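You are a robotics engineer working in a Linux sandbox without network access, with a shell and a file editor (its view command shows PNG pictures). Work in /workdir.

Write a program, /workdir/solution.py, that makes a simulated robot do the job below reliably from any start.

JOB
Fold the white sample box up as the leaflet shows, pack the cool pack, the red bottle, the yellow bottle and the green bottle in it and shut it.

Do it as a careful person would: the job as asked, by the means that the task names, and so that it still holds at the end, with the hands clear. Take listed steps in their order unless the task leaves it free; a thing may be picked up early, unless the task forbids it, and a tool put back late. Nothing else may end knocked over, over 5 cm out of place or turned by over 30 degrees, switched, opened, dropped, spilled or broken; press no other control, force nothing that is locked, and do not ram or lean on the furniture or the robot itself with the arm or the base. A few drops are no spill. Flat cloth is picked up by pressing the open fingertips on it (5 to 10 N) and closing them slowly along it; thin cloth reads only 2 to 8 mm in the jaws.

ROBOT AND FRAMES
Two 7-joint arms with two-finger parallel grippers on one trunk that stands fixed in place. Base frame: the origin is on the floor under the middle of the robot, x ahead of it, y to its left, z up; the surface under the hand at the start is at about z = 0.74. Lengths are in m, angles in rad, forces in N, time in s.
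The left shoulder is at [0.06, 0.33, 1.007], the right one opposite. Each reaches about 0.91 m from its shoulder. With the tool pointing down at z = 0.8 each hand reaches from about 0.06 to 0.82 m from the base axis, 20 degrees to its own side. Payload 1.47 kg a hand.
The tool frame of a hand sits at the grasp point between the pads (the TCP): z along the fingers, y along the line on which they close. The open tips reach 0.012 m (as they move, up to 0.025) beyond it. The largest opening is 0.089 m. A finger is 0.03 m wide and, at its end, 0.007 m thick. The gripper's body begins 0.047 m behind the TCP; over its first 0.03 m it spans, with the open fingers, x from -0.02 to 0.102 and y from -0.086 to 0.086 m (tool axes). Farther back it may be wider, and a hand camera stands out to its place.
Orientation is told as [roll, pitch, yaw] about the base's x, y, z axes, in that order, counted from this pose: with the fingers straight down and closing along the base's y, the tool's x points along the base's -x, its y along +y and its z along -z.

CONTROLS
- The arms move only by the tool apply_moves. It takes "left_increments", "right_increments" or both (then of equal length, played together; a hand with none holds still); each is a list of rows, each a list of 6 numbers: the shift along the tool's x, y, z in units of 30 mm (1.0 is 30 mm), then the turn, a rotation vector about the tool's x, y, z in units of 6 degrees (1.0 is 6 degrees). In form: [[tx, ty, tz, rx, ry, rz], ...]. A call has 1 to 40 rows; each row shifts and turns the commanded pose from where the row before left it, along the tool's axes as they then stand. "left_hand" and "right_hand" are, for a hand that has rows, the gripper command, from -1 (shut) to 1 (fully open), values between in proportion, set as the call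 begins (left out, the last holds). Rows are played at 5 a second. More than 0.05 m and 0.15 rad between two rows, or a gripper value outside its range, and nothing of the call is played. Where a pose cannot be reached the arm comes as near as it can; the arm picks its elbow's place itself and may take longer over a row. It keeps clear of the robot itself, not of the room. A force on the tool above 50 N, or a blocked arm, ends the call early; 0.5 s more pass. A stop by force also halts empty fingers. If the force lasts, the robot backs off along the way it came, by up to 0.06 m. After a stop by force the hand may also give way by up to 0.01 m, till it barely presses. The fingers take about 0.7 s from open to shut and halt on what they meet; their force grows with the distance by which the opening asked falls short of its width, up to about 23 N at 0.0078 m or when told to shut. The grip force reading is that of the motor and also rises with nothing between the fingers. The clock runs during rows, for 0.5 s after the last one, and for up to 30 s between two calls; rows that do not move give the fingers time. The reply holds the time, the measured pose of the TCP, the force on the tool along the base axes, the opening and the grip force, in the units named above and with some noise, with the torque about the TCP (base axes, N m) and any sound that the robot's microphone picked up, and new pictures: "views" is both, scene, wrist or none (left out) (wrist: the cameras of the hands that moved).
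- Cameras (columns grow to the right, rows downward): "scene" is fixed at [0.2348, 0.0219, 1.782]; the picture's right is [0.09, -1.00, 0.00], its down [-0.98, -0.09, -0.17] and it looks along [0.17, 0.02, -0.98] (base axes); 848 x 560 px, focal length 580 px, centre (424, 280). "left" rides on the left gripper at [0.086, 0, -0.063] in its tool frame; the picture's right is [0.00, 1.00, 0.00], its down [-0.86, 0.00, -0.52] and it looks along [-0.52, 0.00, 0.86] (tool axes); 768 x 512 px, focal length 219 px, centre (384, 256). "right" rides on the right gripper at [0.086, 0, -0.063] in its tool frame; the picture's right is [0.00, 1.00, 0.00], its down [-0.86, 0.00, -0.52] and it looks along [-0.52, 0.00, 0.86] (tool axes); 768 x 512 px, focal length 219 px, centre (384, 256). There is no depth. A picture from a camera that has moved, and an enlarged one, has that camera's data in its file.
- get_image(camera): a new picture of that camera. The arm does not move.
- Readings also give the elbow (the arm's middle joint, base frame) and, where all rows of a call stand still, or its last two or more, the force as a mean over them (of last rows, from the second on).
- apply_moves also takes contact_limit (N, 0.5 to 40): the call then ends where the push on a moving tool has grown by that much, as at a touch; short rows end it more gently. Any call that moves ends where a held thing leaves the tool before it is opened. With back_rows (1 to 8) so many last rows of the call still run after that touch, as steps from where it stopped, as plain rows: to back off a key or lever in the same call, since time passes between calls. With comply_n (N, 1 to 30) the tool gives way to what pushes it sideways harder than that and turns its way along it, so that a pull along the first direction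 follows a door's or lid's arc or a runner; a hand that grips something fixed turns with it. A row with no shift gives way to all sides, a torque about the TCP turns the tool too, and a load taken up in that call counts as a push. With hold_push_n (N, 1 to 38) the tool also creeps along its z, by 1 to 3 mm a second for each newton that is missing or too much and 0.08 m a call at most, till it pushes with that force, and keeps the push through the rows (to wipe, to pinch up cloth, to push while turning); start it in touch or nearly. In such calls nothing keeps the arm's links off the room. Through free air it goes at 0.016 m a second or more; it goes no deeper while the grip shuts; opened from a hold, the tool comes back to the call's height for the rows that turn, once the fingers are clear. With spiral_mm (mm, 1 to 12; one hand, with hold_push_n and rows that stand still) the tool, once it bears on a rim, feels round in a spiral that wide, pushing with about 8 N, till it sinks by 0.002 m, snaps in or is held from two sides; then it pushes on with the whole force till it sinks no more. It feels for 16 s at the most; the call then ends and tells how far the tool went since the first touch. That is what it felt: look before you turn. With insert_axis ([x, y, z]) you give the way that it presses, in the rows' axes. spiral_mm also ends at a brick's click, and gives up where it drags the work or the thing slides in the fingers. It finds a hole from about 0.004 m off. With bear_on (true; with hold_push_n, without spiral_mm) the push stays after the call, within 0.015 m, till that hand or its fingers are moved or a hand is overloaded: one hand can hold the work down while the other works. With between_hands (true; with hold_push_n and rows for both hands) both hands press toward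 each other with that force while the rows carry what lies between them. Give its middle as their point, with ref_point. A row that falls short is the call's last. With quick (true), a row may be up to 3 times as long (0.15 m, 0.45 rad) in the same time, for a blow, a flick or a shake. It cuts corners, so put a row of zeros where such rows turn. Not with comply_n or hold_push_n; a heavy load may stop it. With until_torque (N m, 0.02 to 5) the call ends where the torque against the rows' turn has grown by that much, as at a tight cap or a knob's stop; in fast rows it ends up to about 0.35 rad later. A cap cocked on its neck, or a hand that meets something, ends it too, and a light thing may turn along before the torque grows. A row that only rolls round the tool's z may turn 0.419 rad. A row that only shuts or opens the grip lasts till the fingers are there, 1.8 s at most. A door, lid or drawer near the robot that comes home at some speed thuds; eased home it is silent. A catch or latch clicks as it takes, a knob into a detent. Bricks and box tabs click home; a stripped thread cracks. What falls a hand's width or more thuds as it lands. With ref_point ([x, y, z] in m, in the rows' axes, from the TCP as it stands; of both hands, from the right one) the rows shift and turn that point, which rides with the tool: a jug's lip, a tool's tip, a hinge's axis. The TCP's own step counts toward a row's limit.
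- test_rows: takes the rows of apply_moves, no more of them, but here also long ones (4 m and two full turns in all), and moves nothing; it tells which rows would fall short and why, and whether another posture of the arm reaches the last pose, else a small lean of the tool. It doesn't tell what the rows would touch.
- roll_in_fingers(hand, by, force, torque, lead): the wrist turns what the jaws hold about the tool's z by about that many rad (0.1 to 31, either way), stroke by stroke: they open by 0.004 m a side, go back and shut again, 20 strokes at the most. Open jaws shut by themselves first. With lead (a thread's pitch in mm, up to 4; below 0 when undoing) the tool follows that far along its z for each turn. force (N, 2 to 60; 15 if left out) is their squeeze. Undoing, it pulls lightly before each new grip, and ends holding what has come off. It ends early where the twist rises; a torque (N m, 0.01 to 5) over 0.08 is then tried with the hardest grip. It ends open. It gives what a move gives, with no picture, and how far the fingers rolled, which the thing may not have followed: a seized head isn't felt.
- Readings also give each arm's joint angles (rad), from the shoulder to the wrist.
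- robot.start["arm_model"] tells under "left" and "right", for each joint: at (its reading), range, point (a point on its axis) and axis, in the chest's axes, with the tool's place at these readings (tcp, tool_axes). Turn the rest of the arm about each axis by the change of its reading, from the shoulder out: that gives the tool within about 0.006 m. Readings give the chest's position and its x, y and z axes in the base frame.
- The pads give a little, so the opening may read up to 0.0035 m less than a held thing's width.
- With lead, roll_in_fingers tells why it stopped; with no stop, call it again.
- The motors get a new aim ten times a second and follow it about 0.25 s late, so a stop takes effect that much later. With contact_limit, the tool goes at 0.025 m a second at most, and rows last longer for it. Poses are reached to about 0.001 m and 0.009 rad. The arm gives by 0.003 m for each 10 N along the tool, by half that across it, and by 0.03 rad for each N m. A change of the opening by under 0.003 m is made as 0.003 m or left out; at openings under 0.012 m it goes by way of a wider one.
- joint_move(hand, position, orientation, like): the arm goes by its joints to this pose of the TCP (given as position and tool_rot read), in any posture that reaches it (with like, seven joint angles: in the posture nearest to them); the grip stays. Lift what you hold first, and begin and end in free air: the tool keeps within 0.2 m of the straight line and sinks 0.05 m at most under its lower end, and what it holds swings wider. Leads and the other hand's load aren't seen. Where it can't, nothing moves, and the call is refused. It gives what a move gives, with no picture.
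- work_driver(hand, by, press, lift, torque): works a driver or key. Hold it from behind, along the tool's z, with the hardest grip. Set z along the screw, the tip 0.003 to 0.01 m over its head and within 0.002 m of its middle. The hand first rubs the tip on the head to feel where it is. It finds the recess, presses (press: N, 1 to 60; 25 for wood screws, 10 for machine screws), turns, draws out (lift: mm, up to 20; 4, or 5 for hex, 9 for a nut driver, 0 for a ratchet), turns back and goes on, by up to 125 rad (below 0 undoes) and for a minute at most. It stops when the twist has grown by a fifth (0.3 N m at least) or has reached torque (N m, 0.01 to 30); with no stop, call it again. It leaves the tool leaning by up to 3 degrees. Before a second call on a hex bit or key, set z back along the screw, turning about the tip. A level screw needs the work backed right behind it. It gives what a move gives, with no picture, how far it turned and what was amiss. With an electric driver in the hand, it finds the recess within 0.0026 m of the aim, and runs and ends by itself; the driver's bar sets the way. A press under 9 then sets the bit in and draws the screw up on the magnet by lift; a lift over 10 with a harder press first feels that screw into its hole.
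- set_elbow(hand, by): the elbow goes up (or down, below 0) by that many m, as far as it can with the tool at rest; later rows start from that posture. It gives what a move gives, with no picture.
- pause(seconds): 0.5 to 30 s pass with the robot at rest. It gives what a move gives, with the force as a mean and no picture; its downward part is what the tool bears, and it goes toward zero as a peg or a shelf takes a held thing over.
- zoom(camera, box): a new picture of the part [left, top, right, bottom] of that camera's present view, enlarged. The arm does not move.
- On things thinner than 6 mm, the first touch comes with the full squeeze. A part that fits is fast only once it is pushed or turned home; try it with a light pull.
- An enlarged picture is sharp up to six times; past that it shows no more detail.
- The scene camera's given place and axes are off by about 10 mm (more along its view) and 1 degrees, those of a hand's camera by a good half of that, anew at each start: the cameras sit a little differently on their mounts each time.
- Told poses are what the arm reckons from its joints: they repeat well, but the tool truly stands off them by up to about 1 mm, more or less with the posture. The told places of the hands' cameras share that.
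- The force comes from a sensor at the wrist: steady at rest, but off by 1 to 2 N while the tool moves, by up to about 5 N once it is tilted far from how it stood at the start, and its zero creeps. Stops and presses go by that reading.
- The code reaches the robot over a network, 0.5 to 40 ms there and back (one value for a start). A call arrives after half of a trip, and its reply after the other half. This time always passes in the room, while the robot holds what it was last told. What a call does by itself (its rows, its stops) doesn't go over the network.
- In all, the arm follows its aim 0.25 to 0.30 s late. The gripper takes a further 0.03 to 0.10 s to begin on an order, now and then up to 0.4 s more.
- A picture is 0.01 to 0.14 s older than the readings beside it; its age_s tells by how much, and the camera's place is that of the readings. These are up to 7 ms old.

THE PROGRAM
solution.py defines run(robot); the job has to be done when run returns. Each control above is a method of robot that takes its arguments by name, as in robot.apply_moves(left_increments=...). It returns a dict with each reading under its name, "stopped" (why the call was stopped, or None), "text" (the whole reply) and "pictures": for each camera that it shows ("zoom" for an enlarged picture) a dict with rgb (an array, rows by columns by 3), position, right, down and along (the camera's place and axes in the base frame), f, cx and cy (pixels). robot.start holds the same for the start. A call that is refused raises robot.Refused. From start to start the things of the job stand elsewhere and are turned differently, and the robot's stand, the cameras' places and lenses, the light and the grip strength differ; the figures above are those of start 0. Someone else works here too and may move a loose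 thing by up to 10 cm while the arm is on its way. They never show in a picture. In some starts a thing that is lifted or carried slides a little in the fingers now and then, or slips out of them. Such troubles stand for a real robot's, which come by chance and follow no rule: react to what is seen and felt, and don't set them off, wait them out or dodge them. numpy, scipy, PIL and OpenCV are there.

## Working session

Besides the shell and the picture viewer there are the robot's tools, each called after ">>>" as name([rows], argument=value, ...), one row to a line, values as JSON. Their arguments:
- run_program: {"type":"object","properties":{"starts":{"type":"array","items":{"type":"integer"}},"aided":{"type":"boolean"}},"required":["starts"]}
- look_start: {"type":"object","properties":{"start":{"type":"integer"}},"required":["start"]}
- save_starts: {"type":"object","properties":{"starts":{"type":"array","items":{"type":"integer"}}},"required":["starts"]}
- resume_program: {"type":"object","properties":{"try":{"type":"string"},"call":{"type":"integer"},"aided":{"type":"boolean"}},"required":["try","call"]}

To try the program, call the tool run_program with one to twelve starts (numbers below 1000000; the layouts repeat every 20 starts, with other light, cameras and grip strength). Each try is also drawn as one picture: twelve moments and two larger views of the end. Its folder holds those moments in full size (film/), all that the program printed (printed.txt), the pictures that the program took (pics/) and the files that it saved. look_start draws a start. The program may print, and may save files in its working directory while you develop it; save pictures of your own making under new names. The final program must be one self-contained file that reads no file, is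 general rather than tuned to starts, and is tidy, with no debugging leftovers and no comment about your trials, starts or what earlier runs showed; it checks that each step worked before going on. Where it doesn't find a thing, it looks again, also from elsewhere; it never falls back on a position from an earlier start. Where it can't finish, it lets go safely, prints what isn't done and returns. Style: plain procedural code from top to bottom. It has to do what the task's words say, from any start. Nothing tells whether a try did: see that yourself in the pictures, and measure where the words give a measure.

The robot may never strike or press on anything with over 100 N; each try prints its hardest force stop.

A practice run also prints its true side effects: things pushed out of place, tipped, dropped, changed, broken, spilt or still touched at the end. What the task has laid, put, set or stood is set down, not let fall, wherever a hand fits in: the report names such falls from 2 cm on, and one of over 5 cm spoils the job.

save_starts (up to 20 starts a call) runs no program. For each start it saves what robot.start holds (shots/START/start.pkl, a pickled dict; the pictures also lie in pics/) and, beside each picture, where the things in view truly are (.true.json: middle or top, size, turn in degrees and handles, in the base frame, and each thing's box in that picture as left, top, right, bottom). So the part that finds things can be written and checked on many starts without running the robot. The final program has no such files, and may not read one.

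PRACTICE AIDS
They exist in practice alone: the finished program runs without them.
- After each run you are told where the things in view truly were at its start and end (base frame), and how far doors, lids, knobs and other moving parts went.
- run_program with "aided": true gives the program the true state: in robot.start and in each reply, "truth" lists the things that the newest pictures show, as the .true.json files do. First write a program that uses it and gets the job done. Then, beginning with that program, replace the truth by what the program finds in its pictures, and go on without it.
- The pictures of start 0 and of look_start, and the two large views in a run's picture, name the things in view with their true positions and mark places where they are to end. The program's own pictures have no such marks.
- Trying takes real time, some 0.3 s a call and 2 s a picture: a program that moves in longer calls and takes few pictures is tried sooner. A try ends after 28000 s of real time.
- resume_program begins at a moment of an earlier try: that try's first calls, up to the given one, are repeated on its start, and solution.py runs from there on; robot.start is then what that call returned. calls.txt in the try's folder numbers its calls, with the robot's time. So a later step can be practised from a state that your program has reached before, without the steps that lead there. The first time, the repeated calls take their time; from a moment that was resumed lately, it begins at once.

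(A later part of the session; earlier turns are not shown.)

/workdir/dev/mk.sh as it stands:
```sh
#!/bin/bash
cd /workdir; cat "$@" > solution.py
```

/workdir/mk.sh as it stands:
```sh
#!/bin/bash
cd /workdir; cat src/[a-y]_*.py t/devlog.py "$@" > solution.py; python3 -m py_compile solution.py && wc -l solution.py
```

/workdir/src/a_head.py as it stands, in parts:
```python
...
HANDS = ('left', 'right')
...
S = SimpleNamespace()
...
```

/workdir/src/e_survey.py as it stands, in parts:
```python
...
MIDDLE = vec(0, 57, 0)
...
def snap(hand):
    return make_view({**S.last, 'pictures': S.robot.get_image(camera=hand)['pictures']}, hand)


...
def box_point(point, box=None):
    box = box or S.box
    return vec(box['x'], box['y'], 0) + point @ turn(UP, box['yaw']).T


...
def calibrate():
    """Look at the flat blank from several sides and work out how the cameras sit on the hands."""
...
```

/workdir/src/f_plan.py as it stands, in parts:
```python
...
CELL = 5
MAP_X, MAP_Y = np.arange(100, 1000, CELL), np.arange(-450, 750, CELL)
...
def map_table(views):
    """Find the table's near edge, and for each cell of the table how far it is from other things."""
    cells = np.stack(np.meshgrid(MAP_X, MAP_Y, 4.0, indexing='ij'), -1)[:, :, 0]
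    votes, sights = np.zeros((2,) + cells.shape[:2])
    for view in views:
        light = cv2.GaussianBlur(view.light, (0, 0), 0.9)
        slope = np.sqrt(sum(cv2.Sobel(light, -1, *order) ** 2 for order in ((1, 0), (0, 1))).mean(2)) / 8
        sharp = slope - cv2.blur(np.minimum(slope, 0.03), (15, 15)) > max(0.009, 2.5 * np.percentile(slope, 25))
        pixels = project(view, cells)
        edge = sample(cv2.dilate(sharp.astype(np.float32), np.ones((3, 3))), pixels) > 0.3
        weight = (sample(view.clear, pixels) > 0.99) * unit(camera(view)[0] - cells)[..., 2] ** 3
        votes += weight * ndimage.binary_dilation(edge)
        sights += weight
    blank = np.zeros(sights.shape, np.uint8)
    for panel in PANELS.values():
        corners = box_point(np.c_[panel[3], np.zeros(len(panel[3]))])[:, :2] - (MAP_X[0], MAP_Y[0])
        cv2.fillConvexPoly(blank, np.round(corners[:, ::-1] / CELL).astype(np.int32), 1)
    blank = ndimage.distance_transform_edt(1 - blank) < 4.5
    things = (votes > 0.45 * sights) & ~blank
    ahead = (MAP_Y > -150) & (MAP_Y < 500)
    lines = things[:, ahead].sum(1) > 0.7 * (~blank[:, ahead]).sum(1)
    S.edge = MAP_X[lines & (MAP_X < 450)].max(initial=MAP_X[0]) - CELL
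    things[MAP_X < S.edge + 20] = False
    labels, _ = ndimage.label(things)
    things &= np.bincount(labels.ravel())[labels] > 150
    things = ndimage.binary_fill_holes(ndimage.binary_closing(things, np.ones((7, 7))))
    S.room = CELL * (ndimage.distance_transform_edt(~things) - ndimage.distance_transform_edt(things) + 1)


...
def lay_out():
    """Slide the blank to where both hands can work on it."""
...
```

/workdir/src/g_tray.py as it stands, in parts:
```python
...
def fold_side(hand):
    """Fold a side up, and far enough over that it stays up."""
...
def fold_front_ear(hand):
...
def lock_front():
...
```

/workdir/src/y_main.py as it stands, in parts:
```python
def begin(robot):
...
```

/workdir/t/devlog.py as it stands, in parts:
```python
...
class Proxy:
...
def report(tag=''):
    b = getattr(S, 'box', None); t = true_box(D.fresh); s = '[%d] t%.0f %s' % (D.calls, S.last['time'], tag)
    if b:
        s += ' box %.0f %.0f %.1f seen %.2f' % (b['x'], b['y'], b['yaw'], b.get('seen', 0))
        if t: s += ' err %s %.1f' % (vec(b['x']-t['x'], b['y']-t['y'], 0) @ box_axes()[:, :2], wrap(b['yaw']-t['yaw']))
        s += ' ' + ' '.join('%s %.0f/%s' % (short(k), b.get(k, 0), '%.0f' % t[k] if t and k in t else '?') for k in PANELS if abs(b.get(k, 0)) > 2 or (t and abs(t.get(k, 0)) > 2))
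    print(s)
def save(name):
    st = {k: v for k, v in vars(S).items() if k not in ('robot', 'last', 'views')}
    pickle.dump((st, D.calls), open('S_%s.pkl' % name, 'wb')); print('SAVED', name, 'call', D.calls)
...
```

```bash
cd /workdir; for f in dev/e15.py dev/e16.py dev/e17.py; do echo "#### $f"; cat $f; done; ls runs | tail -30
```

```text
#### dev/e15.py
def AA(*n):
    return [G.T['box '+k]['now'] if 'box '+k in G.T and G.T['box '+k]['n'] >= G.calls-1 else None for k in n]
FR = ('front wall', 'wall top', 'inner wall', 'left side', 'right side')
BK = ('back wall', 'lid', 'left lid wing', 'right lid wing', 'lid flap', 'left back ear', 'right back ear')
def see(w, tag, F0=0, names=BK, cam=None):
    pic('scene'); pic(cam or w); b = G.T['box']
    print(tag, tipnow(w).round(1), (F(w)-F0).round(1), F(other(w)).round(0), 'g %.1f' % (1000*G.last[w+'_finger_gap']), AA(*names), (1000*G.Rb.T @ (np.array(b['centre'])-G.c)).round(0), b['yaw'], b['tilt'], G.calls)
def RF(h): return frame(-UP, EX*(1 if h == 'right' else -1))
def FP(h, z=9, p=0, g=0.009):
    x = 50 if h == 'right' else -50; piv = V(0, -70.5, 0); Q = rx(p)
    return BP(piv + Q @ (V(x, -65.6, z)-piv), Q @ RF(h), gap=g)
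def take(h):
    mv(h, FP(h, 70), **{h[0]+'g': gcmd(0.035)}); down(h, FP(h)); grip(h, 0, hold=2)
def leave(h):
    grip(h, 0.03, hold=1); mv(h, FP(h, 75))
def backear(s, w):
    RW = frame(-UP, EY); o = V(96.5*s, 65.8, 7); t = 1
    def at(a, gap=0, r=34):
        c, sn = cs(a); d = c*t*EY - sn*s*EX; m = -sn*t*EY - c*s*EX
        return o + r*d - m*(1.5+gap+reach(RW, m))
    mv(w, BP(at(0, 27)+UP*60, RW), **{w[0]+'g': -1}); down(w, BP(at(0, 27), RW)); F0 = F(w)
    mv(w, [BP(at(b), RW) for b in np.arange(0, 171, 10)], step=0.012, hold=2); see(w, 'ear', F0)
    mv(w, [BP(at(b), RW) for b in np.arange(170, 69, -20)] + [BP(at(70)+UP*70, RW)]); see(w, 'free', F0)

def WP(s, th, x=113, z=130, y=69.0, gap=0.003, back=0, tilt=15):
    R = frame([-s*cs(tilt)[1], 0, -cs(tilt)[0]], -s*EX); o = V(92*s, 69, 0); Q = rz(-s*th)
    return BP(o + Q @ (V(s*x, y, z)-o-back*R[:, 2]), Q @ R, gap=gap)
def LP(th, back=0):
    R = frame([0.766, 0, -0.643], -UP); o = V(0, 69, 172.8); Q = rx(th)
    return BP(o + Q @ (V(-60, 0, 19)-back*R[:, 2]), Q @ R, gap=0.003)
def lidup():
    w = 'left'; g = 0.0888
    def at(a, x):
        c, s = cs(a); return WP(-1, 0, x, max(11.5, 140*s-9.6-(138.5-x)*1.19), 69+140*c-44.4, g, tilt=40)
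    mv(w, WP(-1, 0, 160, 80, 164.6, g, tilt=40), lg=1); down(w, WP(-1, 0, 155, 12, 164.6, g, tilt=40)); F0 = F(w)
    mv('right', FP('right', p=11), turn=0.05, step=0.006, hold=2); see(w, 'pitch', F0)
    mv(w, at(0, 125), step=0.008, hold=2); see(w, 'under', F0)
    go(left=[at(a, 125) for a in (15, 18, 21, 24)], right=[FP('right', p=p) for p in (8, 5, 2, 0)], step=0.006, hold=2); see(w, 'a24', F0)
    mv('right', shift('right', -comp('right') @ UP*5))
    mv(w, [at(35, 124), at(48, 121), at(60, 119), WP(-1, 0)], step=0.012, turn=0.07, hold=2); see(w, 'up', F0)
    grip(w, 0, hold=3); see(w, 'shut', F0)
def twist(h, P, top, rest):
    F0 = F(h)
    mv(h, [P(a) for a in np.linspace(0, top, 12)[1:]], turn=0.1, hold=2); see(h, 'top', F0); print(G.last[h+'_moment'], G.last[h+'_joint angles'])
    mv(h, [P(a) for a in np.linspace(top, rest, 5)[1:]], hold=2); see(h, 'rest', F0)

LID = ('back wall', 'lid', 'left lid wing', 'right lid wing', 'lid flap')
def lidpt(b, l, s, n, x):
    return V(x, 69+43*cs(b)[0]+s*cs(b+l)[0]-n*cs(b+l)[1], 1.5+43*cs(b)[1]+s*cs(b+l)[1]+n*cs(b+l)[0])

GS = 0.032
def CP(s, b, l, th, phi=35, out=0, along=100):
    R = ry(35*s) @ frame(-UP, V(cs(phi)[1]*s, cs(phi)[0], 0)); k = np.sign(R[:, 1] @ EY); u = R[:, 1]*k
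    N = lidpt(b, l, 0, 1, 0) - lidpt(b, l, 0, 0, 0); c, sn = cs(th)
    n = -max(N @ (u*1000*GS), N @ (u*1000*GS+30*R[:, 0])) - 1.5 if phi == 35 else 17
    x = 92 + (n*c+1.5)/sn + 7*max(0, cs(phi-th)[1]) - 2.6 + out
    return BP(lidpt(b, l, along, n, s*x), R, off=(-15, -k*500*GS), gap=GS)
def both(P, **kw): return go(left=[CP(-1, *p) for p in P], right=[CP(1, *p) for p in P], **kw)
def see2(tag, F0=(0, 0)):
    pic('scene'); a = AA(*LID); pic('left'); b = AA(*LID); pic('right'); c = AA(*LID); t = G.T['box']
    print(tag, (F('left')-F0[0]).round(1), (F('right')-F0[1]).round(1), [x if x is not None else y if y is not None else z for x, y, z in zip(c, b, a)], (1000*G.Rb.T @ (np.array(t['centre'])-G.c)).round(0), t['yaw'], t['tilt'], G.calls)
def KP(e, dy=0, up=0, x=0):
    g = 0.08; R = rx(-e-7) @ frame(-UP, -EX); k = np.sign(R[:, 1] @ EY); c, sn = cs(e)
    return BP([x, 70.5+dy, 44.5+(1.5-1.5*sn-80*cs(7)[1])/c+up], R, off=(0, k*500*g), gap=g)
def TP(y, z): return BP([0, y-15, z], frame(-UP, -EY))
def run(robot):
    init(robot, 6); look(); G.Rb = rz(-92); G.c = V(0.43, 0.22, 0.74) + G.Rb @ V(-0.001, -0.007, 0)
    go(left=BP([-170, 60, 170], G.Rb.T @ CP(-1, 0, 0, 50, 70)[1]), right=BP([170, 60, 170], G.Rb.T @ CP(1, 0, 0, 50, 70)[1]), lg=gcmd(GS), rg=gcmd(GS))
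    both([(45, 0, 50, 90, 35), (24, 0, 50, 90, 30)], hold=2); F0 = F('left'), F('right')
    both([(24, 0, 50, 90), (35, 0, 50, 90), (48, 2, 50, 90), (60, 4, 52, 90), (72, 5, 54, 90), (83, 7, 56, 90)], step=0.012, hold=2); see2('b83', F0)
    both([(84, 7, 65, 78), (85, 7, 75, 64), (86, 8, 86, 50), (87, 8, 97, 35)], step=0.008, turn=0.08, hold=2); see2('b87', F0)
    both([(90, l, 97) for l in (12, 20, 28, 36)], step=0.008, hold=2); see2('l36', F0)
    both([(90, l, 97) for l in (44, 52, 58)], step=0.008, hold=2); see2('l58', F0)
    both([(90, l, 97) for l in (64, 69)], step=0.008, hold=2); see2('l69', F0); print('CALL', G.calls)
    both([(90, 69, 97, 35, 5)], step=0.004, hold=2); see2('loose', F0)
    w = 'left'; mv(w, [shift(w, V(-10, 0, 40)), KP(21, 10, 40)]); mv(w, KP(21, 10, 12), lg=gcmd(0.08), hold=2); FL = F(w); down(w, KP(21, 10)); see2('back', (FL, F0[1]))
    mv(w, KP(21, -4), step=0.004, hold=2); see2('back', (FL, F0[1]))
    G.c = G.c + G.Rb @ V(0, -0.004, 0)
    w = 'right'; mv(w, [shift(w, V(15, 0, 40))]); see2('alone', (FL, F0[1])); print('CALL', G.calls, G.c, G.last['right_joint angles'])
#### dev/e16.py
def AA(*n):
    return [G.T['box '+k]['now'] if 'box '+k in G.T and G.T['box '+k]['n'] >= G.calls-1 else None for k in n]
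FR = ('front wall', 'wall top', 'inner wall', 'left side', 'right side')
BK = ('back wall', 'lid', 'left lid wing', 'right lid wing', 'lid flap', 'left back ear', 'right back ear')
def see(w, tag, F0=0, names=BK, cam=None):
    pic('scene'); pic(cam or w); b = G.T['box']
    print(tag, tipnow(w).round(1), (F(w)-F0).round(1), F(other(w)).round(0), 'g %.1f' % (1000*G.last[w+'_finger_gap']), AA(*names), (1000*G.Rb.T @ (np.array(b['centre'])-G.c)).round(0), b['yaw'], b['tilt'], G.calls)
def RF(h): return frame(-UP, EX*(1 if h == 'right' else -1))
def FP(h, z=9, p=0, g=0.009):
    x = 50 if h == 'right' else -50; piv = V(0, -70.5, 0); Q = rx(p)
    return BP(piv + Q @ (V(x, -65.6, z)-piv), Q @ RF(h), gap=g)
def take(h):
    mv(h, FP(h, 70), **{h[0]+'g': gcmd(0.035)}); down(h, FP(h)); grip(h, 0, hold=2)
def leave(h):
    grip(h, 0.03, hold=1); mv(h, FP(h, 75))
def backear(s, w):
    RW = frame(-UP, EY); o = V(96.5*s, 65.8, 7); t = 1
    def at(a, gap=0, r=34):
        c, sn = cs(a); d = c*t*EY - sn*s*EX; m = -sn*t*EY - c*s*EX
        return o + r*d - m*(1.5+gap+reach(RW, m))
    mv(w, BP(at(0, 27)+UP*60, RW), **{w[0]+'g': -1}); down(w, BP(at(0, 27), RW)); F0 = F(w)
    mv(w, [BP(at(b), RW) for b in np.arange(0, 171, 10)], step=0.012, hold=2); see(w, 'ear', F0)
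    mv(w, [BP(at(b), RW) for b in np.arange(170, 69, -20)] + [BP(at(70)+UP*70, RW)]); see(w, 'free', F0)

def WP(s, th, x=113, z=130, y=69.0, gap=0.003, back=0, tilt=15):
    R = frame([-s*cs(tilt)[1], 0, -cs(tilt)[0]], -s*EX); o = V(92*s, 69, 0); Q = rz(-s*th)
    return BP(o + Q @ (V(s*x, y, z)-o-back*R[:, 2]), Q @ R, gap=gap)
def LP(th, back=0):
    R = frame([0.766, 0, -0.643], -UP); o = V(0, 69, 172.8); Q = rx(th)
    return BP(o + Q @ (V(-60, 0, 19)-back*R[:, 2]), Q @ R, gap=0.003)
def lidup():
    w = 'left'; g = 0.0888
    def at(a, x):
        c, s = cs(a); return WP(-1, 0, x, max(11.5, 140*s-9.6-(138.5-x)*1.19), 69+140*c-44.4, g, tilt=40)
    mv(w, WP(-1, 0, 160, 80, 164.6, g, tilt=40), lg=1); down(w, WP(-1, 0, 155, 12, 164.6, g, tilt=40)); F0 = F(w)
    mv('right', FP('right', p=11), turn=0.05, step=0.006, hold=2); see(w, 'pitch', F0)
    mv(w, at(0, 125), step=0.008, hold=2); see(w, 'under', F0)
    go(left=[at(a, 125) for a in (15, 18, 21, 24)], right=[FP('right', p=p) for p in (8, 5, 2, 0)], step=0.006, hold=2); see(w, 'a24', F0)
    mv('right', shift('right', -comp('right') @ UP*5))
    mv(w, [at(35, 124), at(48, 121), at(60, 119), WP(-1, 0)], step=0.012, turn=0.07, hold=2); see(w, 'up', F0)
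    grip(w, 0, hold=3); see(w, 'shut', F0)
def twist(h, P, top, rest):
    F0 = F(h)
    mv(h, [P(a) for a in np.linspace(0, top, 12)[1:]], turn=0.1, hold=2); see(h, 'top', F0); print(G.last[h+'_moment'], G.last[h+'_joint angles'])
    mv(h, [P(a) for a in np.linspace(top, rest, 5)[1:]], hold=2); see(h, 'rest', F0)

LID = ('back wall', 'lid', 'left lid wing', 'right lid wing', 'lid flap')
def lidpt(b, l, s, n, x):
    return V(x, 69+43*cs(b)[0]+s*cs(b+l)[0]-n*cs(b+l)[1], 1.5+43*cs(b)[1]+s*cs(b+l)[1]+n*cs(b+l)[0])

GS = 0.032
def CP(s, b, l, th, phi=35, out=0, along=100):
    R = ry(35*s) @ frame(-UP, V(cs(phi)[1]*s, cs(phi)[0], 0)); k = np.sign(R[:, 1] @ EY); u = R[:, 1]*k
    N = lidpt(b, l, 0, 1, 0) - lidpt(b, l, 0, 0, 0); c, sn = cs(th)
    n = -max(N @ (u*1000*GS), N @ (u*1000*GS+30*R[:, 0])) - 1.5 if phi == 35 else 17
    x = 92 + (n*c+1.5)/sn + 7*max(0, cs(phi-th)[1]) - 2.6 + out
    return BP(lidpt(b, l, along, n, s*x), R, off=(-15, -k*500*GS), gap=GS)
def both(P, **kw): return go(left=[CP(-1, *p) for p in P], right=[CP(1, *p) for p in P], **kw)
def see2(tag, F0=(0, 0)):
    pic('scene'); a = AA(*LID); pic('left'); b = AA(*LID); pic('right'); c = AA(*LID); t = G.T['box']
    print(tag, (F('left')-F0[0]).round(1), (F('right')-F0[1]).round(1), [x if x is not None else y if y is not None else z for x, y, z in zip(c, b, a)], (1000*G.Rb.T @ (np.array(t['centre'])-G.c)).round(0), t['yaw'], t['tilt'], G.calls)
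def KP(e, dy=0, up=0, x=0):
    g = 0.08; R = rx(-e-7) @ frame(-UP, -EX); k = np.sign(R[:, 1] @ EY); c, sn = cs(e)
    return BP([x, 70.5+dy, 44.5+(1.5-1.5*sn-80*cs(7)[1])/c+up], R, off=(0, k*500*g), gap=g)
def TP(y, z): return BP([0, y-15, z], frame(-UP, -EY))

def TQ(p): return BP(p, rx(15) @ frame(-UP, -EY), off=(-15, 0))
def flappt(e, th, r): return lidpt(90, 90-e, 128.3+r*cs(th)[0]+1.5*cs(th)[1], r*cs(th)[1]-1.5*cs(th)[0], 0)
def run(robot):
    init(robot, 6); look(); G.Rb = rz(-92); G.c = V(0.417, 0.2214, 0.74); w = 'right'; k = V(0, 3.5, 0)
    mv(w, [BP([120, -90, 110], frame(-UP, V(-1, 0.3, 0))), TQ(V(0, -95, 100))], rg=-1); down(w, TQ(V(0, -92, 72))); F0 = (F('left')*0, F(w)); see2('front', F0)
    mv(w, [TQ(V(0, -78, 72))] + [TQ(flappt(22, th, 22)+k) for th in (80, 92, 105)], step=0.004, hold=2); see2('tuck', F0); print(tipnow(w))
    for ee in ((20, 18), (16, 14), (13, 11.5)):
        go(left=[KP(e, 0.5, -2.5) for e in ee], right=[TQ(flappt(e, 105, 21)+k) for e in ee], step=0.004, hold=2); see2('e%d' % ee[-1], F0)
    mv(w, [TQ(V(0, -70, 52)), TQ(V(0, -80, 85))], step=0.01); see2('off', F0); print('CALL', G.calls)
    mv('left', [shift('left', V(0, 4, 12)), shift('left', V(0, 25, 50)), shift('left', V(-180, 25, 80))]); see2('left off', F0)
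    mv(w, [TP(-28, 90)]); F0 = (0, F(w))
    try: mv(w, TP(-28, 35), contact_limit=14, hold=2)
    except RuntimeError: pass
    see2('press', F0); print(tipnow(w))
    mv(w, TP(-28, 100), step=0.01); see2('free', F0)
    robot.pause(seconds=20); see2('later', F0)
#### dev/e17.py
def AA(*n):
    return [G.T['box '+k]['now'] if 'box '+k in G.T and G.T['box '+k]['n'] >= G.calls-1 else None for k in n]
FR = ('front wall', 'wall top', 'inner wall', 'left side', 'right side')
BK = ('back wall', 'lid', 'left lid wing', 'right lid wing', 'lid flap', 'left back ear', 'right back ear')
def see(w, tag, F0=0, names=BK, cam=None):
    pic('scene'); pic(cam or w); b = G.T['box']
    print(tag, tipnow(w).round(1), (F(w)-F0).round(1), F(other(w)).round(0), 'g %.1f' % (1000*G.last[w+'_finger_gap']), AA(*names), (1000*G.Rb.T @ (np.array(b['centre'])-G.c)).round(0), b['yaw'], b['tilt'], G.calls)
def RF(h): return frame(-UP, EX*(1 if h == 'right' else -1))
def FP(h, z=9, p=0, g=0.009):
    x = 50 if h == 'right' else -50; piv = V(0, -70.5, 0); Q = rx(p)
    return BP(piv + Q @ (V(x, -65.6, z)-piv), Q @ RF(h), gap=g)
def take(h):
    mv(h, FP(h, 70), **{h[0]+'g': gcmd(0.035)}); down(h, FP(h)); grip(h, 0, hold=2)
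def leave(h):
    grip(h, 0.03, hold=1); mv(h, FP(h, 75))
def backear(s, w):
    RW = frame(-UP, EY); o = V(96.5*s, 65.8, 7); t = 1
    def at(a, gap=0, r=34):
        c, sn = cs(a); d = c*t*EY - sn*s*EX; m = -sn*t*EY - c*s*EX
        return o + r*d - m*(1.5+gap+reach(RW, m))
    mv(w, BP(at(0, 27)+UP*60, RW), **{w[0]+'g': -1}); down(w, BP(at(0, 27), RW)); F0 = F(w)
    mv(w, [BP(at(b), RW) for b in np.arange(0, 171, 10)], step=0.012, hold=2); see(w, 'ear', F0)
    mv(w, [BP(at(b), RW) for b in np.arange(170, 69, -20)] + [BP(at(70)+UP*70, RW)]); see(w, 'free', F0)

def WP(s, th, x=113, z=130, y=69.0, gap=0.003, back=0, tilt=15):
    R = frame([-s*cs(tilt)[1], 0, -cs(tilt)[0]], -s*EX); o = V(92*s, 69, 0); Q = rz(-s*th)
    return BP(o + Q @ (V(s*x, y, z)-o-back*R[:, 2]), Q @ R, gap=gap)
def LP(th, back=0):
    R = frame([0.766, 0, -0.643], -UP); o = V(0, 69, 172.8); Q = rx(th)
    return BP(o + Q @ (V(-60, 0, 19)-back*R[:, 2]), Q @ R, gap=0.003)
def lidup():
    w = 'left'; g = 0.0888
    def at(a, x):
        c, s = cs(a); return WP(-1, 0, x, max(11.5, 140*s-9.6-(138.5-x)*1.19), 69+140*c-44.4, g, tilt=40)
    mv(w, WP(-1, 0, 160, 80, 164.6, g, tilt=40), lg=1); down(w, WP(-1, 0, 155, 12, 164.6, g, tilt=40)); F0 = F(w)
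    mv('right', FP('right', p=11), turn=0.05, step=0.006, hold=2); see(w, 'pitch', F0)
    mv(w, at(0, 125), step=0.008, hold=2); see(w, 'under', F0)
    go(left=[at(a, 125) for a in (15, 18, 21, 24)], right=[FP('right', p=p) for p in (8, 5, 2, 0)], step=0.006, hold=2); see(w, 'a24', F0)
    mv('right', shift('right', -comp('right') @ UP*5))
    mv(w, [at(35, 124), at(48, 121), at(60, 119), WP(-1, 0)], step=0.012, turn=0.07, hold=2); see(w, 'up', F0)
    grip(w, 0, hold=3); see(w, 'shut', F0)
def twist(h, P, top, rest):
    F0 = F(h)
    mv(h, [P(a) for a in np.linspace(0, top, 12)[1:]], turn=0.1, hold=2); see(h, 'top', F0); print(G.last[h+'_moment'], G.last[h+'_joint angles'])
    mv(h, [P(a) for a in np.linspace(top, rest, 5)[1:]], hold=2); see(h, 'rest', F0)

LID = ('back wall', 'lid', 'left lid wing', 'right lid wing', 'lid flap')
def lidpt(b, l, s, n, x):
    return V(x, 69+43*cs(b)[0]+s*cs(b+l)[0]-n*cs(b+l)[1], 1.5+43*cs(b)[1]+s*cs(b+l)[1]+n*cs(b+l)[0])

GS = 0.032
def CP(s, b, l, th, phi=35, out=0, along=100):
    R = ry(35*s) @ frame(-UP, V(cs(phi)[1]*s, cs(phi)[0], 0)); k = np.sign(R[:, 1] @ EY); u = R[:, 1]*k
    N = lidpt(b, l, 0, 1, 0) - lidpt(b, l, 0, 0, 0); c, sn = cs(th)
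    n = -max(N @ (u*1000*GS), N @ (u*1000*GS+30*R[:, 0])) - 1.5 if phi == 35 else 17
    x = 92 + (n*c+1.5)/sn + 7*max(0, cs(phi-th)[1]) - 2.6 + out
    return BP(lidpt(b, l, along, n, s*x), R, off=(-15, -k*500*GS), gap=GS)
def both(P, **kw): return go(left=[CP(-1, *p) for p in P], right=[CP(1, *p) for p in P], **kw)
def see2(tag, F0=(0, 0)):
    pic('scene'); a = AA(*LID); pic('left'); b = AA(*LID); pic('right'); c = AA(*LID); t = G.T['box']
    print(tag, (F('left')-F0[0]).round(1), (F('right')-F0[1]).round(1), [x if x is not None else y if y is not None else z for x, y, z in zip(c, b, a)], (1000*G.Rb.T @ (np.array(t['centre'])-G.c)).round(0), t['yaw'], t['tilt'], G.calls)
def KP(e, dy=0, up=0, x=0):
    g = 0.08; R = rx(-e-7) @ frame(-UP, -EX); k = np.sign(R[:, 1] @ EY); c, sn = cs(e)
    return BP([x, 70.5+dy, 44.5+(1.5-1.5*sn-80*cs(7)[1])/c+up], R, off=(0, k*500*g), gap=g)
def TP(y, z): return BP([0, y-15, z], frame(-UP, -EY))

def TQ(p): return BP(p, rx(15) @ frame(-UP, -EY), off=(-15, 0))
def flappt(e, th, r): return lidpt(90, 90-e, 128.3+r*cs(th)[0]+1.5*cs(th)[1], r*cs(th)[1]-1.5*cs(th)[0], 0)

def run(robot):
    init(robot, 6); look(); G.Rb = rz(-92); G.c = V(0.416, 0.2214, 0.74); w = 'right'; F0 = (0, F(w))
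    mv('left', [shift('left', V(0, 25, 50)), shift('left', V(-200, 25, 80))]); see2('left off', F0)
    mv(w, [TP(-28, 90)]); F0 = (0, F(w))
    for z in (62, 54, 35):
        try: mv(w, TP(-28, z), contact_limit=14, hold=2)
        except RuntimeError: pass
        see2('press', F0); print(tipnow(w))
    mv(w, TP(-28, 100), step=0.01); see2('free', F0)
    robot.pause(seconds=20); see2('later', F0)
    mv(w, BP([150, -60, 130], ry(25) @ frame(-UP, -EX))); see2('later', F0)
026_start6
027_start6
028_start6
029_start6
030_start6
031_start6
032_start6
033_start6
034_start6
035_start6
036_start6
037_start6
038_start6
039_start6
040_start6
041_start6
042_start6
043_start11
043_start12
043_start18
043_start3
043_start4
043_start7
044_start7
045_start0
045_start11
045_start12
045_start14
045_start18
045_start4
```

```bash
cd /workdir; python3 - <<'E'
import re
p='src/f_plan.py'; s=open(p).read()
s=s.replace("""    ahead = (MAP_Y > -150) & (MAP_Y < 500)
    lines = things[:, ahead].sum(1) > 0.7 * (~blank[:, ahead]).sum(1)
    S.edge = MAP_X[lines & (MAP_X < 450)].max(initial=MAP_X[0]) - CELL
""","""    ahead = (MAP_Y > -250) & (MAP_Y < 550)
    lines = things[:, ahead].sum(1) > 0.7 * (~blank[:, ahead]).sum(1)
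    S.edge = MAP_X[lines & (MAP_X < min(400, box_point(MIDDLE)[0] - 80))].max(initial=MAP_X[0]) - CELL
""")
open(p,'w').write(s)
E
python3 t/t5.py
cat > t/r2.py <<'E'
def run(robot):
    begin(Proxy(robot))
    try:
        lay_out(); report('laid'); print('edge', S.edge)
        calibrate(); report('calibrated'); save('cal')
        for h in ('right', 'left'):
            fold_side(h); report(h + ' side')
        save('sides')
        for h in HANDS:
            fold_front_ear(h); report(h + ' ear')
        save('ears')
        lock_front(); report('locked'); print('clicks', S.clicks); save('front')
    except Exception:
        print(traceback.format_exc()[-900:]); snap('left'); report('failed')
E
./mk.sh t/r2.py
```

```text
7 195 [420. 250. -62.] [0.43] 8 0.01218580054617116 [340. 220. -92.] 0.8
4 215 [440. 240. -62.] [0.1] 32 0.0 [410. 240. -92.] 0.5
18 210 [390. 280. -60.] [2.86] 4 0.23876270744147982 [400. 270. -92.] 0.5
12 350 [460. 250. -64.] [1.67] 11 0.0 [460. 230. -90.] 0.7
14 190 [450. 230. -62.] [0.06] 31 0.0 [430. 220. -92.] 0.5
1156 solution.py
```

>>> run_program(starts=[6], aided=true)

```text
start 6: the program ran to its end; ended at 201 s after 111 calls; force stops 0; side effects: none; picture: runs/046_start6/film.png
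truly, at the start (base frame, m): white sample box middle [0.473, 0.152, 0.741], turned -4.0 degrees; cool pack middle [0.52, -0.296, 0.758], turned -68.0 degrees; white sample box inside top [0.473, 0.154, 0.743], turned -4.0 degrees; red bottle middle [0.421, -0.214, 0.763], turned -68.0 degrees; yellow bottle middle [0.477, -0.191, 0.763], turned -68.0 degrees; green bottle middle [0.532, -0.168, 0.763], turned -68.0 degrees; white sample board middle [0.497, -0.24, 0.744], turned -68.0 degrees; white sample box front wall middle [0.466, 0.061, 0.741], turned to -0.0 degrees (shut 90.0, open 0.0); white sample box left side middle [0.355, 0.16, 0.741], turned to 0.0 degrees (shut 90.0, open 0.0); white sample box wall top middle [0.465, 0.037, 0.741], turned to -0.0 degrees (shut 90.0, open 0.0); white sample box back wall middle [0.479, 0.243, 0.741], turned to -0.0 degrees (shut 90.0, open 0.0); white sample box left front ear middle [0.349, 0.067, 0.741], turned to -0.0 degrees (shut 90.0, open 0.0); white sample box inner wall middle [0.463, 0.012, 0.741], turned to 0.0 degrees (shut 90.0, open 0.0); white sample box left back ear middle [0.361, 0.25, 0.741], turned to 0.0 degrees (shut 90.0, open 0.0); white sample box right side middle [0.591, 0.144, 0.741], turned to 0.0 degrees (shut 90.0, open 0.0); white sample box right front ear middle [0.584, 0.051, 0.741], turned to -0.0 degrees (shut 90.0, open 0.0)
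truly, at the end (base frame, m): white sample box middle [0.437, 0.213, 0.742], turned -56.0 degrees; cool pack middle [0.52, -0.296, 0.758], turned -68.0 degrees; white sample box inside top [0.439, 0.214, 0.743], turned -56.0 degrees; red bottle middle [0.421, -0.214, 0.763], turned -68.0 degrees; yellow bottle middle [0.477, -0.191, 0.763], turned -68.0 degrees; green bottle middle [0.532, -0.168, 0.763], turned -68.0 degrees; white sample box right side middle [0.502, 0.116, 0.749], turned to 19.4 degrees (shut 90.0, open 0.0); white sample box left side middle [0.372, 0.312, 0.742], turned to 0.0 degrees (shut 90.0, open 0.0); white sample box right back ear middle [0.577, 0.166, 0.749], turned to 0.0 degrees (shut 90.0, open 0.0); white sample box left back ear middle [0.447, 0.362, 0.742], turned to 0.0 degrees (shut 90.0, open 0.0); white sample box right front ear middle [0.425, 0.065, 0.749], turned to 0.0 degrees (shut 90.0, open 0.0); white sample box left front ear middle [0.295, 0.26, 0.742], turned to 0.0 degrees (shut 90.0, open 0.0); white sample box back wall middle [0.513, 0.264, 0.742], turned to -0.0 degrees (shut 90.0, open 0.0); white sample box right lid wing middle [0.646, 0.223, 0.742], turned to 0.0 degrees (shut 90.0, open 0.0); white sample box left lid wing middle [0.526, 0.403, 0.742], turned to 0.0 degrees (shut 90.0, open 0.0); white sample box front wall middle [0.362, 0.163, 0.742], turned to 0.0 degrees (shut 90.0, open 0.0)
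truly, parts that move: white sample box front wall turns from 90 (shut) to 0 (open) degrees: -0 at the start, -0 to -0 on the way, 0 at the end; white sample box left side turns from 90 (shut) to 0 (open) degrees: 0 at the start, 0 to 0 on the way, 0 at the end; white sample box wall top turns from 90 (shut) to 0 (open) degrees: -0 at the start, -0 to -0 on the way, -0 at the end; white sample box back wall turns from 90 (shut) to 0 (open) degrees: -0 at the start, -0 to -0 on the way, -0 at the end; white sample box left front ear turns from 90 (shut) to 0 (open) degrees: -0 at the start, -0 to -0 on the way, 0 at the end; white sample box inner wall turns from 90 (shut) to 0 (open) degrees: 0 at the start, 0 to 0 on the way, -0 at the end; white sample box left back ear turns from 90 (shut) to 0 (open) degrees: 0 at the start, 0 to 0 on the way, 0 at the end; white sample box right side turns from 90 (shut) to 0 (open) degrees: 0 at the start, 0 to 46.4 on the way, 19.4 at the end
   [19] STOP stopped in row 2 (left hand): the held thing left the tool; the commanded pose is now the 
[22] t47 laid box 439 218 -56.7 seen 0.97 err [-5.6  1.1] -0.5 
edge 305
[35] t74 calibrated box 441 213 -56.3 seen 0.89 err [-0.7 -0.4] -0.0 
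SAVED cal call 35
Traceback (most recent call last):
  File "solution.py", line 1149, in run
    fold_side(h); report(h + ' side')
    ~~~~~~~~~^^^
  File "solution.py", line 964, in fold_side
    raise Trouble(f'the {name} does not stay up')
<run_path>.Trouble: the right side does not stay up

[111] t200 failed box 436 214 -56.2 seen 0.97 err [-0.8 -0.7] 0.0 rs 19/19
```

```bash
cd /workdir; cat dev/ops.py; cat runs/046_start6/calls.txt | sed -n 35,70p
```

```text
QUIET = True
UP = np.array([0, 0, 1.0]); EX = np.array([1.0, 0, 0]); EY = np.array([0, 1.0, 0])
GIVE = np.array([0.9, 0.78, 1.05, 1.25, 0.8, 1.2, 1.0])*1e-3
def unit(v): v = np.array(v, float); return v/np.linalg.norm(v)
def axrot(a, d): return Rot.from_rotvec(unit(a)*np.radians(d)).as_matrix()
def cs(d): return np.cos(np.radians(d)), np.sin(np.radians(d))
def V(*a): return np.array(a, float)
def mv(h, w, **kw): return go(**{h: w}, **kw)
def grip(h, gap, hold=4, **kw): return go(**{h[0]+'g': gcmd(gap)}, hold=hold, **kw)
def other(h): return 'left' if h == 'right' else 'right'
def look(tag='', cam='scene', name=None):
    pic(cam, name); print(tag, end=' '); ang()
def comp(h):
    """mm of give for each N on the tip, box axes"""
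    p, R, P, A = Arm(G.start0, h).fk(np.array(G.last[h+'_joint angles']))
    J = np.cross(A, p + R[:, 2]*0.024 - P).T
    return G.Rb.T @ (1000*(J*GIVE) @ J.T + 0.19*np.eye(3) + 0.08*np.outer(R[:, 2], R[:, 2])) @ G.Rb
def shift(h, d):
    p, R = G.cmd[h]; return (p + G.Rb @ np.array(d, float)/1000, R)
def reach(R, m): return 15*abs(m @ R[:, 0]) + 7*abs(m @ R[:, 1])
def press(h, xy, R, force=25, z=3.4):
    t = V(*xy, z+reach(R, UP)*0.9)
    down(h, BP(t+UP*8, R)); F0 = F(h)
    mv(h, [BP(t, R), BP(t - comp(h) @ UP*force, R)], step=0.004, hold=2)
    for i in range(3):
        e = F(h) - F0 - UP*force
        if np.linalg.norm(e) < 3.5: break
        mv(h, shift(h, comp(h) @ e), hold=2)
    G.off[h] = BP(t+UP*1, R)
    print('press', h, i, tipnow(h).round(1), (F(h)-F0).round(1))
def down(h, w): mv(h, w, step=0.02, hold=2, contact_limit=6)
def unpress(h, dz=70):
    p, R = G.off[h]; mv(h, G.off[h], step=0.006); mv(h, (p+UP*dz/1000, R))
def rise(h, dz=100): mv(h, shift(h, UP*dz))
def lift(h, R, hinge, out, L, force, tan, upto, stops=(12.5,), gap=0.0):
    hinge = np.array(hinge, float); out = np.array(out, float)
    e = hinge + out*(L+reach(R, out)+500*gap); e[2] = 0.4
    down(h, BP(e+out*6+UP*5, R, gap=gap)); F0 = F(h); C = comp(h)
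    mv(h, [BP(e+out*6-C @ UP*4, R, gap=gap), BP(e-out*3.5-C @ UP*4, R, gap=gap)], step=0.003, hold=2)
    want = out*force + UP*2.5
    for i in range(5):
        d = F(h) - F0 - want; QUIET or print('  pre', (tipnow(h)-e).round(1), (F(h)-F0).round(1))
        if tipnow(h)[2] > 1.8: raise RuntimeError('RODE')
        if tipnow(h)[2] < -0.4: d[2] = max(d[2], 0)
        if abs(d @ out) < 0.15*force and abs(d[2]) < 2.5: break
        if (F(h)-F0) @ out < 3: mv(h, shift(h, -out*2.5), hold=2)
        else: mv(h, shift(h, C @ d), hold=2)
    t0 = tipnow(h); c0 = 1000*G.Rb.T @ (G.cmd[h][0] + G.cmd[h][1][:, 2]*tipz(gap) - G.c) + C @ (F(h)-F0)
    def axes(a):
        c, s = cs(a); return out*c + UP*s, UP*c - out*s
    def at(a):
        er, et = axes(a)
        return BP(c0 + L*(er-out) - 1.5*(et-UP) - C @ (er*force - et*tan*min(1, a/13)), R, gap=gap)
    a0 = 0
    for a in (*stops, upto):
        mv(h, [at(b) for b in np.arange(a0+2.5, a+0.1, 2.5)], step=0.01, hold=2); a0 = a
        er, et = axes(a); d = tipnow(h) - t0 + out*L; f = F(h)-F0
        QUIET or print('  a', a, 'meas %.1f r %.1f rad %.1f tan %.1f' % (np.degrees(np.arctan2(d[2], d @ out)), np.linalg.norm(d), f @ er, -f @ et))
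        c0 = c0 + C @ er*np.clip(f @ er - force, -4, 4)*0.7
    t = tipnow(h)
    mv(h, [BP(t+out*8, R), BP(e+out*5+UP*t[2], R), BP(e+out*5+UP*2.5, R)], step=0.01)
    return F0
def holdR(h): return frame([0.12, 0, -1], [0, 1, 0]) if h == 'left' else frame([-0.22, 0.3, -1], [0, 1, 0])
def fold(w, RW, hinge, out, L, hxy, RH, force=12, tan=4.5, top=168):
    h = other(w); hinge = V(*hinge, 1.5); out = V(*out, 0); half = reach(RW, out)
    go(**{h: BP([*hxy, 60], RH), w: BP(hinge+out*(L+half+6)+UP*60, RW)})
    press(h, hxy, RH, 30)
    F0 = lift(w, RW, hinge, out, L, force, tan, 45)
    r = L-7
    def at(th):
        c, sn = cs(th)
        if th < 90: return hinge + out*(L*c+1.5*sn+half) + UP*min(r, L*sn-9)
        return hinge + out*(r*c+1.5*sn+half) + UP*(r*sn-1.5*c)
    mv(w, [BP(at(t), RW) for t in range(15, 91, 5)], step=0.012, hold=2); print('  90', tipnow(w).round(1), (F(w)-F0).round(1))
    mv(w, [BP(at(t), RW) for t in np.linspace(100, top, 9)], step=0.012, hold=2); print('  top', tipnow(w).round(1), (F(w)-F0).round(1)); look('held')
    mv(w, [BP(at(t), RW) for t in np.linspace(top, 90, 5)] + [BP(hinge+out*35+UP*(r+3), RW), BP(hinge+out*38+UP*70, RW)], step=0.015); unpress(h); look('free')
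def side(s, w):
    fold(w, frame([0, 0, -1], [0, 1, 0]), (96.5*s, 0), (s, 0), 43, (-55 if s > 0 else 30, 15), holdR(other(w)))
def ear(s, t, w, top=170, hxy=None):
    """s: +1 right, t: -1 front / +1 back"""
    h = other(w); hxy = hxy or [-45 if s > 0 else 25, -25*t]; RH = holdR(h); RW = frame(-UP, EY)
    o = V(96.5*s, 65.8*t, 7)
    def at(a, gap=0, r=34):
        c, sn = cs(a); d = c*t*EY - sn*s*EX; m = -sn*t*EY - c*s*EX
        return o + r*d - m*(1.5+gap+reach(RW, m))
    go(**{h: BP([*hxy, 70], RH), w: BP(at(0, 33)+UP*60, RW)})
    press(h, hxy, RH, 20)
    down(w, BP(at(0, 33), RW)); F0 = F(w)
    mv(w, [BP(at(b), RW) for b in np.arange(0, 41, 10)], step=0.012, hold=2); print('  40', tipnow(w).round(1), (F(w)-F0).round(1)); look('held')
    mv(w, [BP(at(b), RW) for b in np.arange(50, top+1, 10)], step=0.012, hold=2); print('  top', tipnow(w).round(1), (F(w)-F0).round(1)); look('held')
    mv(w, [BP(at(b), RW) for b in np.arange(top, 69, -20)] + [BP(at(70)+UP*70, RW)]); unpress(h); look('free')
def pry(h, R, hinge, out, pt, n, force, tan, upto, stops, auto=False):
    """pt: contact point on the flat card, n: outward normal of the contact"""
    hinge = V(*hinge, 1.5); out = V(*out, 0); n = unit([*n, 0]); L = (V(*pt, 0)-hinge) @ out
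    e = V(*pt, 0.4) + n*reach(R, n)
    down(h, BP(e+n*6+UP*5, R)); F0 = F(h); C = comp(h)
    mv(h, [BP(e+n*6-C @ UP*4, R), BP(e-n*3-C @ UP*4, R)], step=0.003, hold=2)
    want = n*force + UP*2.5
    for i in range(5):
        d = F(h) - F0 - want; QUIET or print('  pre', (tipnow(h)-e).round(1), (F(h)-F0).round(1))
        if tipnow(h)[2] > 1.8: raise RuntimeError('RODE')
        if tipnow(h)[2] < -0.4: d[2] = max(d[2], 0)
        if abs(d @ n) < 0.15*force and abs(d[2]) < 2.5: break
        if (F(h)-F0) @ n < 3: mv(h, shift(h, -n*2.5), hold=2)
        else: mv(h, shift(h, C @ d), hold=2)
    t0 = tipnow(h); c0 = 1000*G.Rb.T @ (G.cmd[h][0] + G.cmd[h][1][:, 2]*tipz(0) - G.c) + C @ (F(h)-F0)
    def axes(a):
        c, s = cs(a); er = out*c + UP*s; return er, UP*c - out*s, n + (n @ out)*(er-out)
    def at(a):
        er, et, m = axes(a)
        return BP(c0 + L*(er-out) - 1.0*(et-UP) - C @ (m*force - et*tan*min(1, a/13)), R)
    a0 = 0
    for a in (*stops, upto):
        er, et, m = axes((a+a0)/2)
        kw = dict(hold_push_n=force, insert_axis=[float(v) for v in -R.T @ m]) if auto else {}
        r = mv(h, [at(b) for b in np.linspace(a0, a, int((a-a0)/2.4)+1)[1:]], step=0.01, hold=2, **kw); a0 = a
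        if auto: print(r['text'][:150].replace('\n', ' '), '...', r['text'][-200:].replace('\n', ' '))
        er, et, m = axes(a); d = tipnow(h) - t0 + out*L; f = F(h)-F0
        print('  a', a, 'meas %.1f r %.1f n %.1f tan %.1f' % (np.degrees(np.arctan2(d[2], d @ out)), np.hypot(d[2], d @ out), f @ m, -f @ et), f.round(1))
        if not auto: c0 = c0 + C @ m*np.clip(f @ m - force, -4, 4)*0.8
    look('pried'); mv(h, shift(h, n*14), step=0.005, hold=2); print('  off', (1000*(meas(h)[0]-G.cmd[h][0])).round(1)); G.cmd[h] = (meas(h)[0], G.cmd[h][1])
    return F0
def front(w='left', x0=-40):
    h = other(w); RW = frame(-UP, -EX); RH = holdR(h); half = 7
    def P(y, z): return BP([x0, y-half, z], RW)
    def see(tag):
        pic(w, 'f'+tag); pic('scene'); a = angles()
        print(tag, tipnow(w).round(1), (F(w)-F0).round(1), 'g %.1f' % (1000*G.last[w+'_finger_gap']), [a.get(k) for k in ('front wall', 'wall top', 'inner wall', 'left side', 'right side', 'left front ear', 'right front ear')])
    n = unit([-1, -0.5, 0]); R1 = frame(-UP, [n[1], -n[0], 0])
    go(**{h: BP([25, -15, 80], RH), w: BP(V(-90.4, -159.3, 80)+n*13, R1)})
    press(h, [25, -15], RH, 32)
    F0 = pry(w, R1, (0, -69), (0, -1), (-90.4, -159.3), n[:2], 11, 3, 50, (12.5,), auto=False); look("lifted")
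    if angles()["front wall"] < 10: return
    unpress(h, 10); press(h, [30, 35], RH, 25)
    mv(w, [BP([-110, -175, 60], R1), P(-170, 60)]); down(w, P(-168, 3)); F0 = F(w)
    mv(w, [P(-69-90.3*cs(a)[0]-1.5*cs(a)[1], min(75, 90.3*cs(a)[1]-12)) for a in range(10, 91, 5)], step=0.012, hold=2); see('90')
    for aa in ((10, 20, 30), (40, 50, 60), (70, 80, 90)):
        mv(w, [P(-69+30*cs(a)[1]-1.5*cs(a)[0], 44.7+30*cs(a)[0]+1.5*cs(a)[1]) for a in aa], step=0.008, hold=2); see('a%d' % aa[-1])
    g = 0.042
    mv(w, BP([x0, -54, 46], RW, gap=g), lg=gcmd(g), step=0.004, hold=3); see('open')
    for z in (36, 24, 12):
        mv(w, BP([x0, -54, z], RW, gap=g), step=0.004, hold=2); see('z%d' % z)
    unpress(h)
    r = go(left=BP([x0, -65.6, 12], RW, gap=g), lg=-1, hold=4); print([k for k in r if 'left' not in k and 'right' not in k]); see('shut')
    grip(w, 0.03); rise(w, 90); see('free')
def drag(h, c1, yaw1, s=-1, cam=1, force=18):
    R = frame(-UP, EX*cam); g = 0.0888; t = V(111*s, 178, 3.4); M = V(0, 0.057, 0)
    jmove(h, BP(t+UP*80, R, gap=g)); mv(h, BP(t+UP*6, R, gap=g), hold=2); F0 = F(h)
    mv(h, BP(t-comp(h) @ UP*force, R, gap=g), step=0.003, hold=2); print('drag press', tipnow(h).round(1), (F(h)-F0).round(1))
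    m0 = G.c+G.Rb @ M; y0 = G.yaw; m1 = V(*c1, 0.74)+rz(yaw1) @ M; n = 3; k0 = 0
    for k1 in np.linspace(0, 1, n+1)[1:]:
        W = []; d = comp(h) @ UP*force
        for k in np.linspace(k0, k1, 5)[1:]:
            G.Rb = rz(y0+k*(yaw1-y0)); G.c = m0 + k*(m1-m0) - G.Rb @ M; W.append(BP(t-d, R, gap=g))
        mv(h, W, step=0.012, turn=0.07, hold=2); k0 = k1; print('  ', (tipnow(h)-t).round(1), F(h).round(1))
    rise(h, 60); look('dragged')
35 73.6 s get_image
36 78.3 s apply_moves
37 78.3 s get_image
38 78.4 s get_image
39 81.5 s apply_moves
40 83.7 s apply_moves
41 84.9 s apply_moves
42 84.9 s get_image
43 85.0 s get_image
44 90.3 s apply_moves
45 92.7 s apply_moves
46 93.8 s apply_moves
47 95.0 s apply_moves
48 96.2 s apply_moves
49 97.4 s apply_moves
50 98.6 s apply_moves
51 99.8 s apply_moves
52 101.8 s apply_moves
53 105.3 s apply_moves
54 106.9 s apply_moves
55 109.0 s apply_moves
56 115.0 s apply_moves
57 117.8 s apply_moves
58 119.0 s apply_moves
59 120.2 s apply_moves
60 122.2 s apply_moves
61 122.2 s get_image
62 122.3 s get_image
63 124.8 s apply_moves
64 124.8 s get_image
65 124.9 s get_image
66 128.1 s apply_moves
67 130.3 s apply_moves
68 131.5 s apply_moves
69 131.5 s get_image
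70 131.5 s get_image
```

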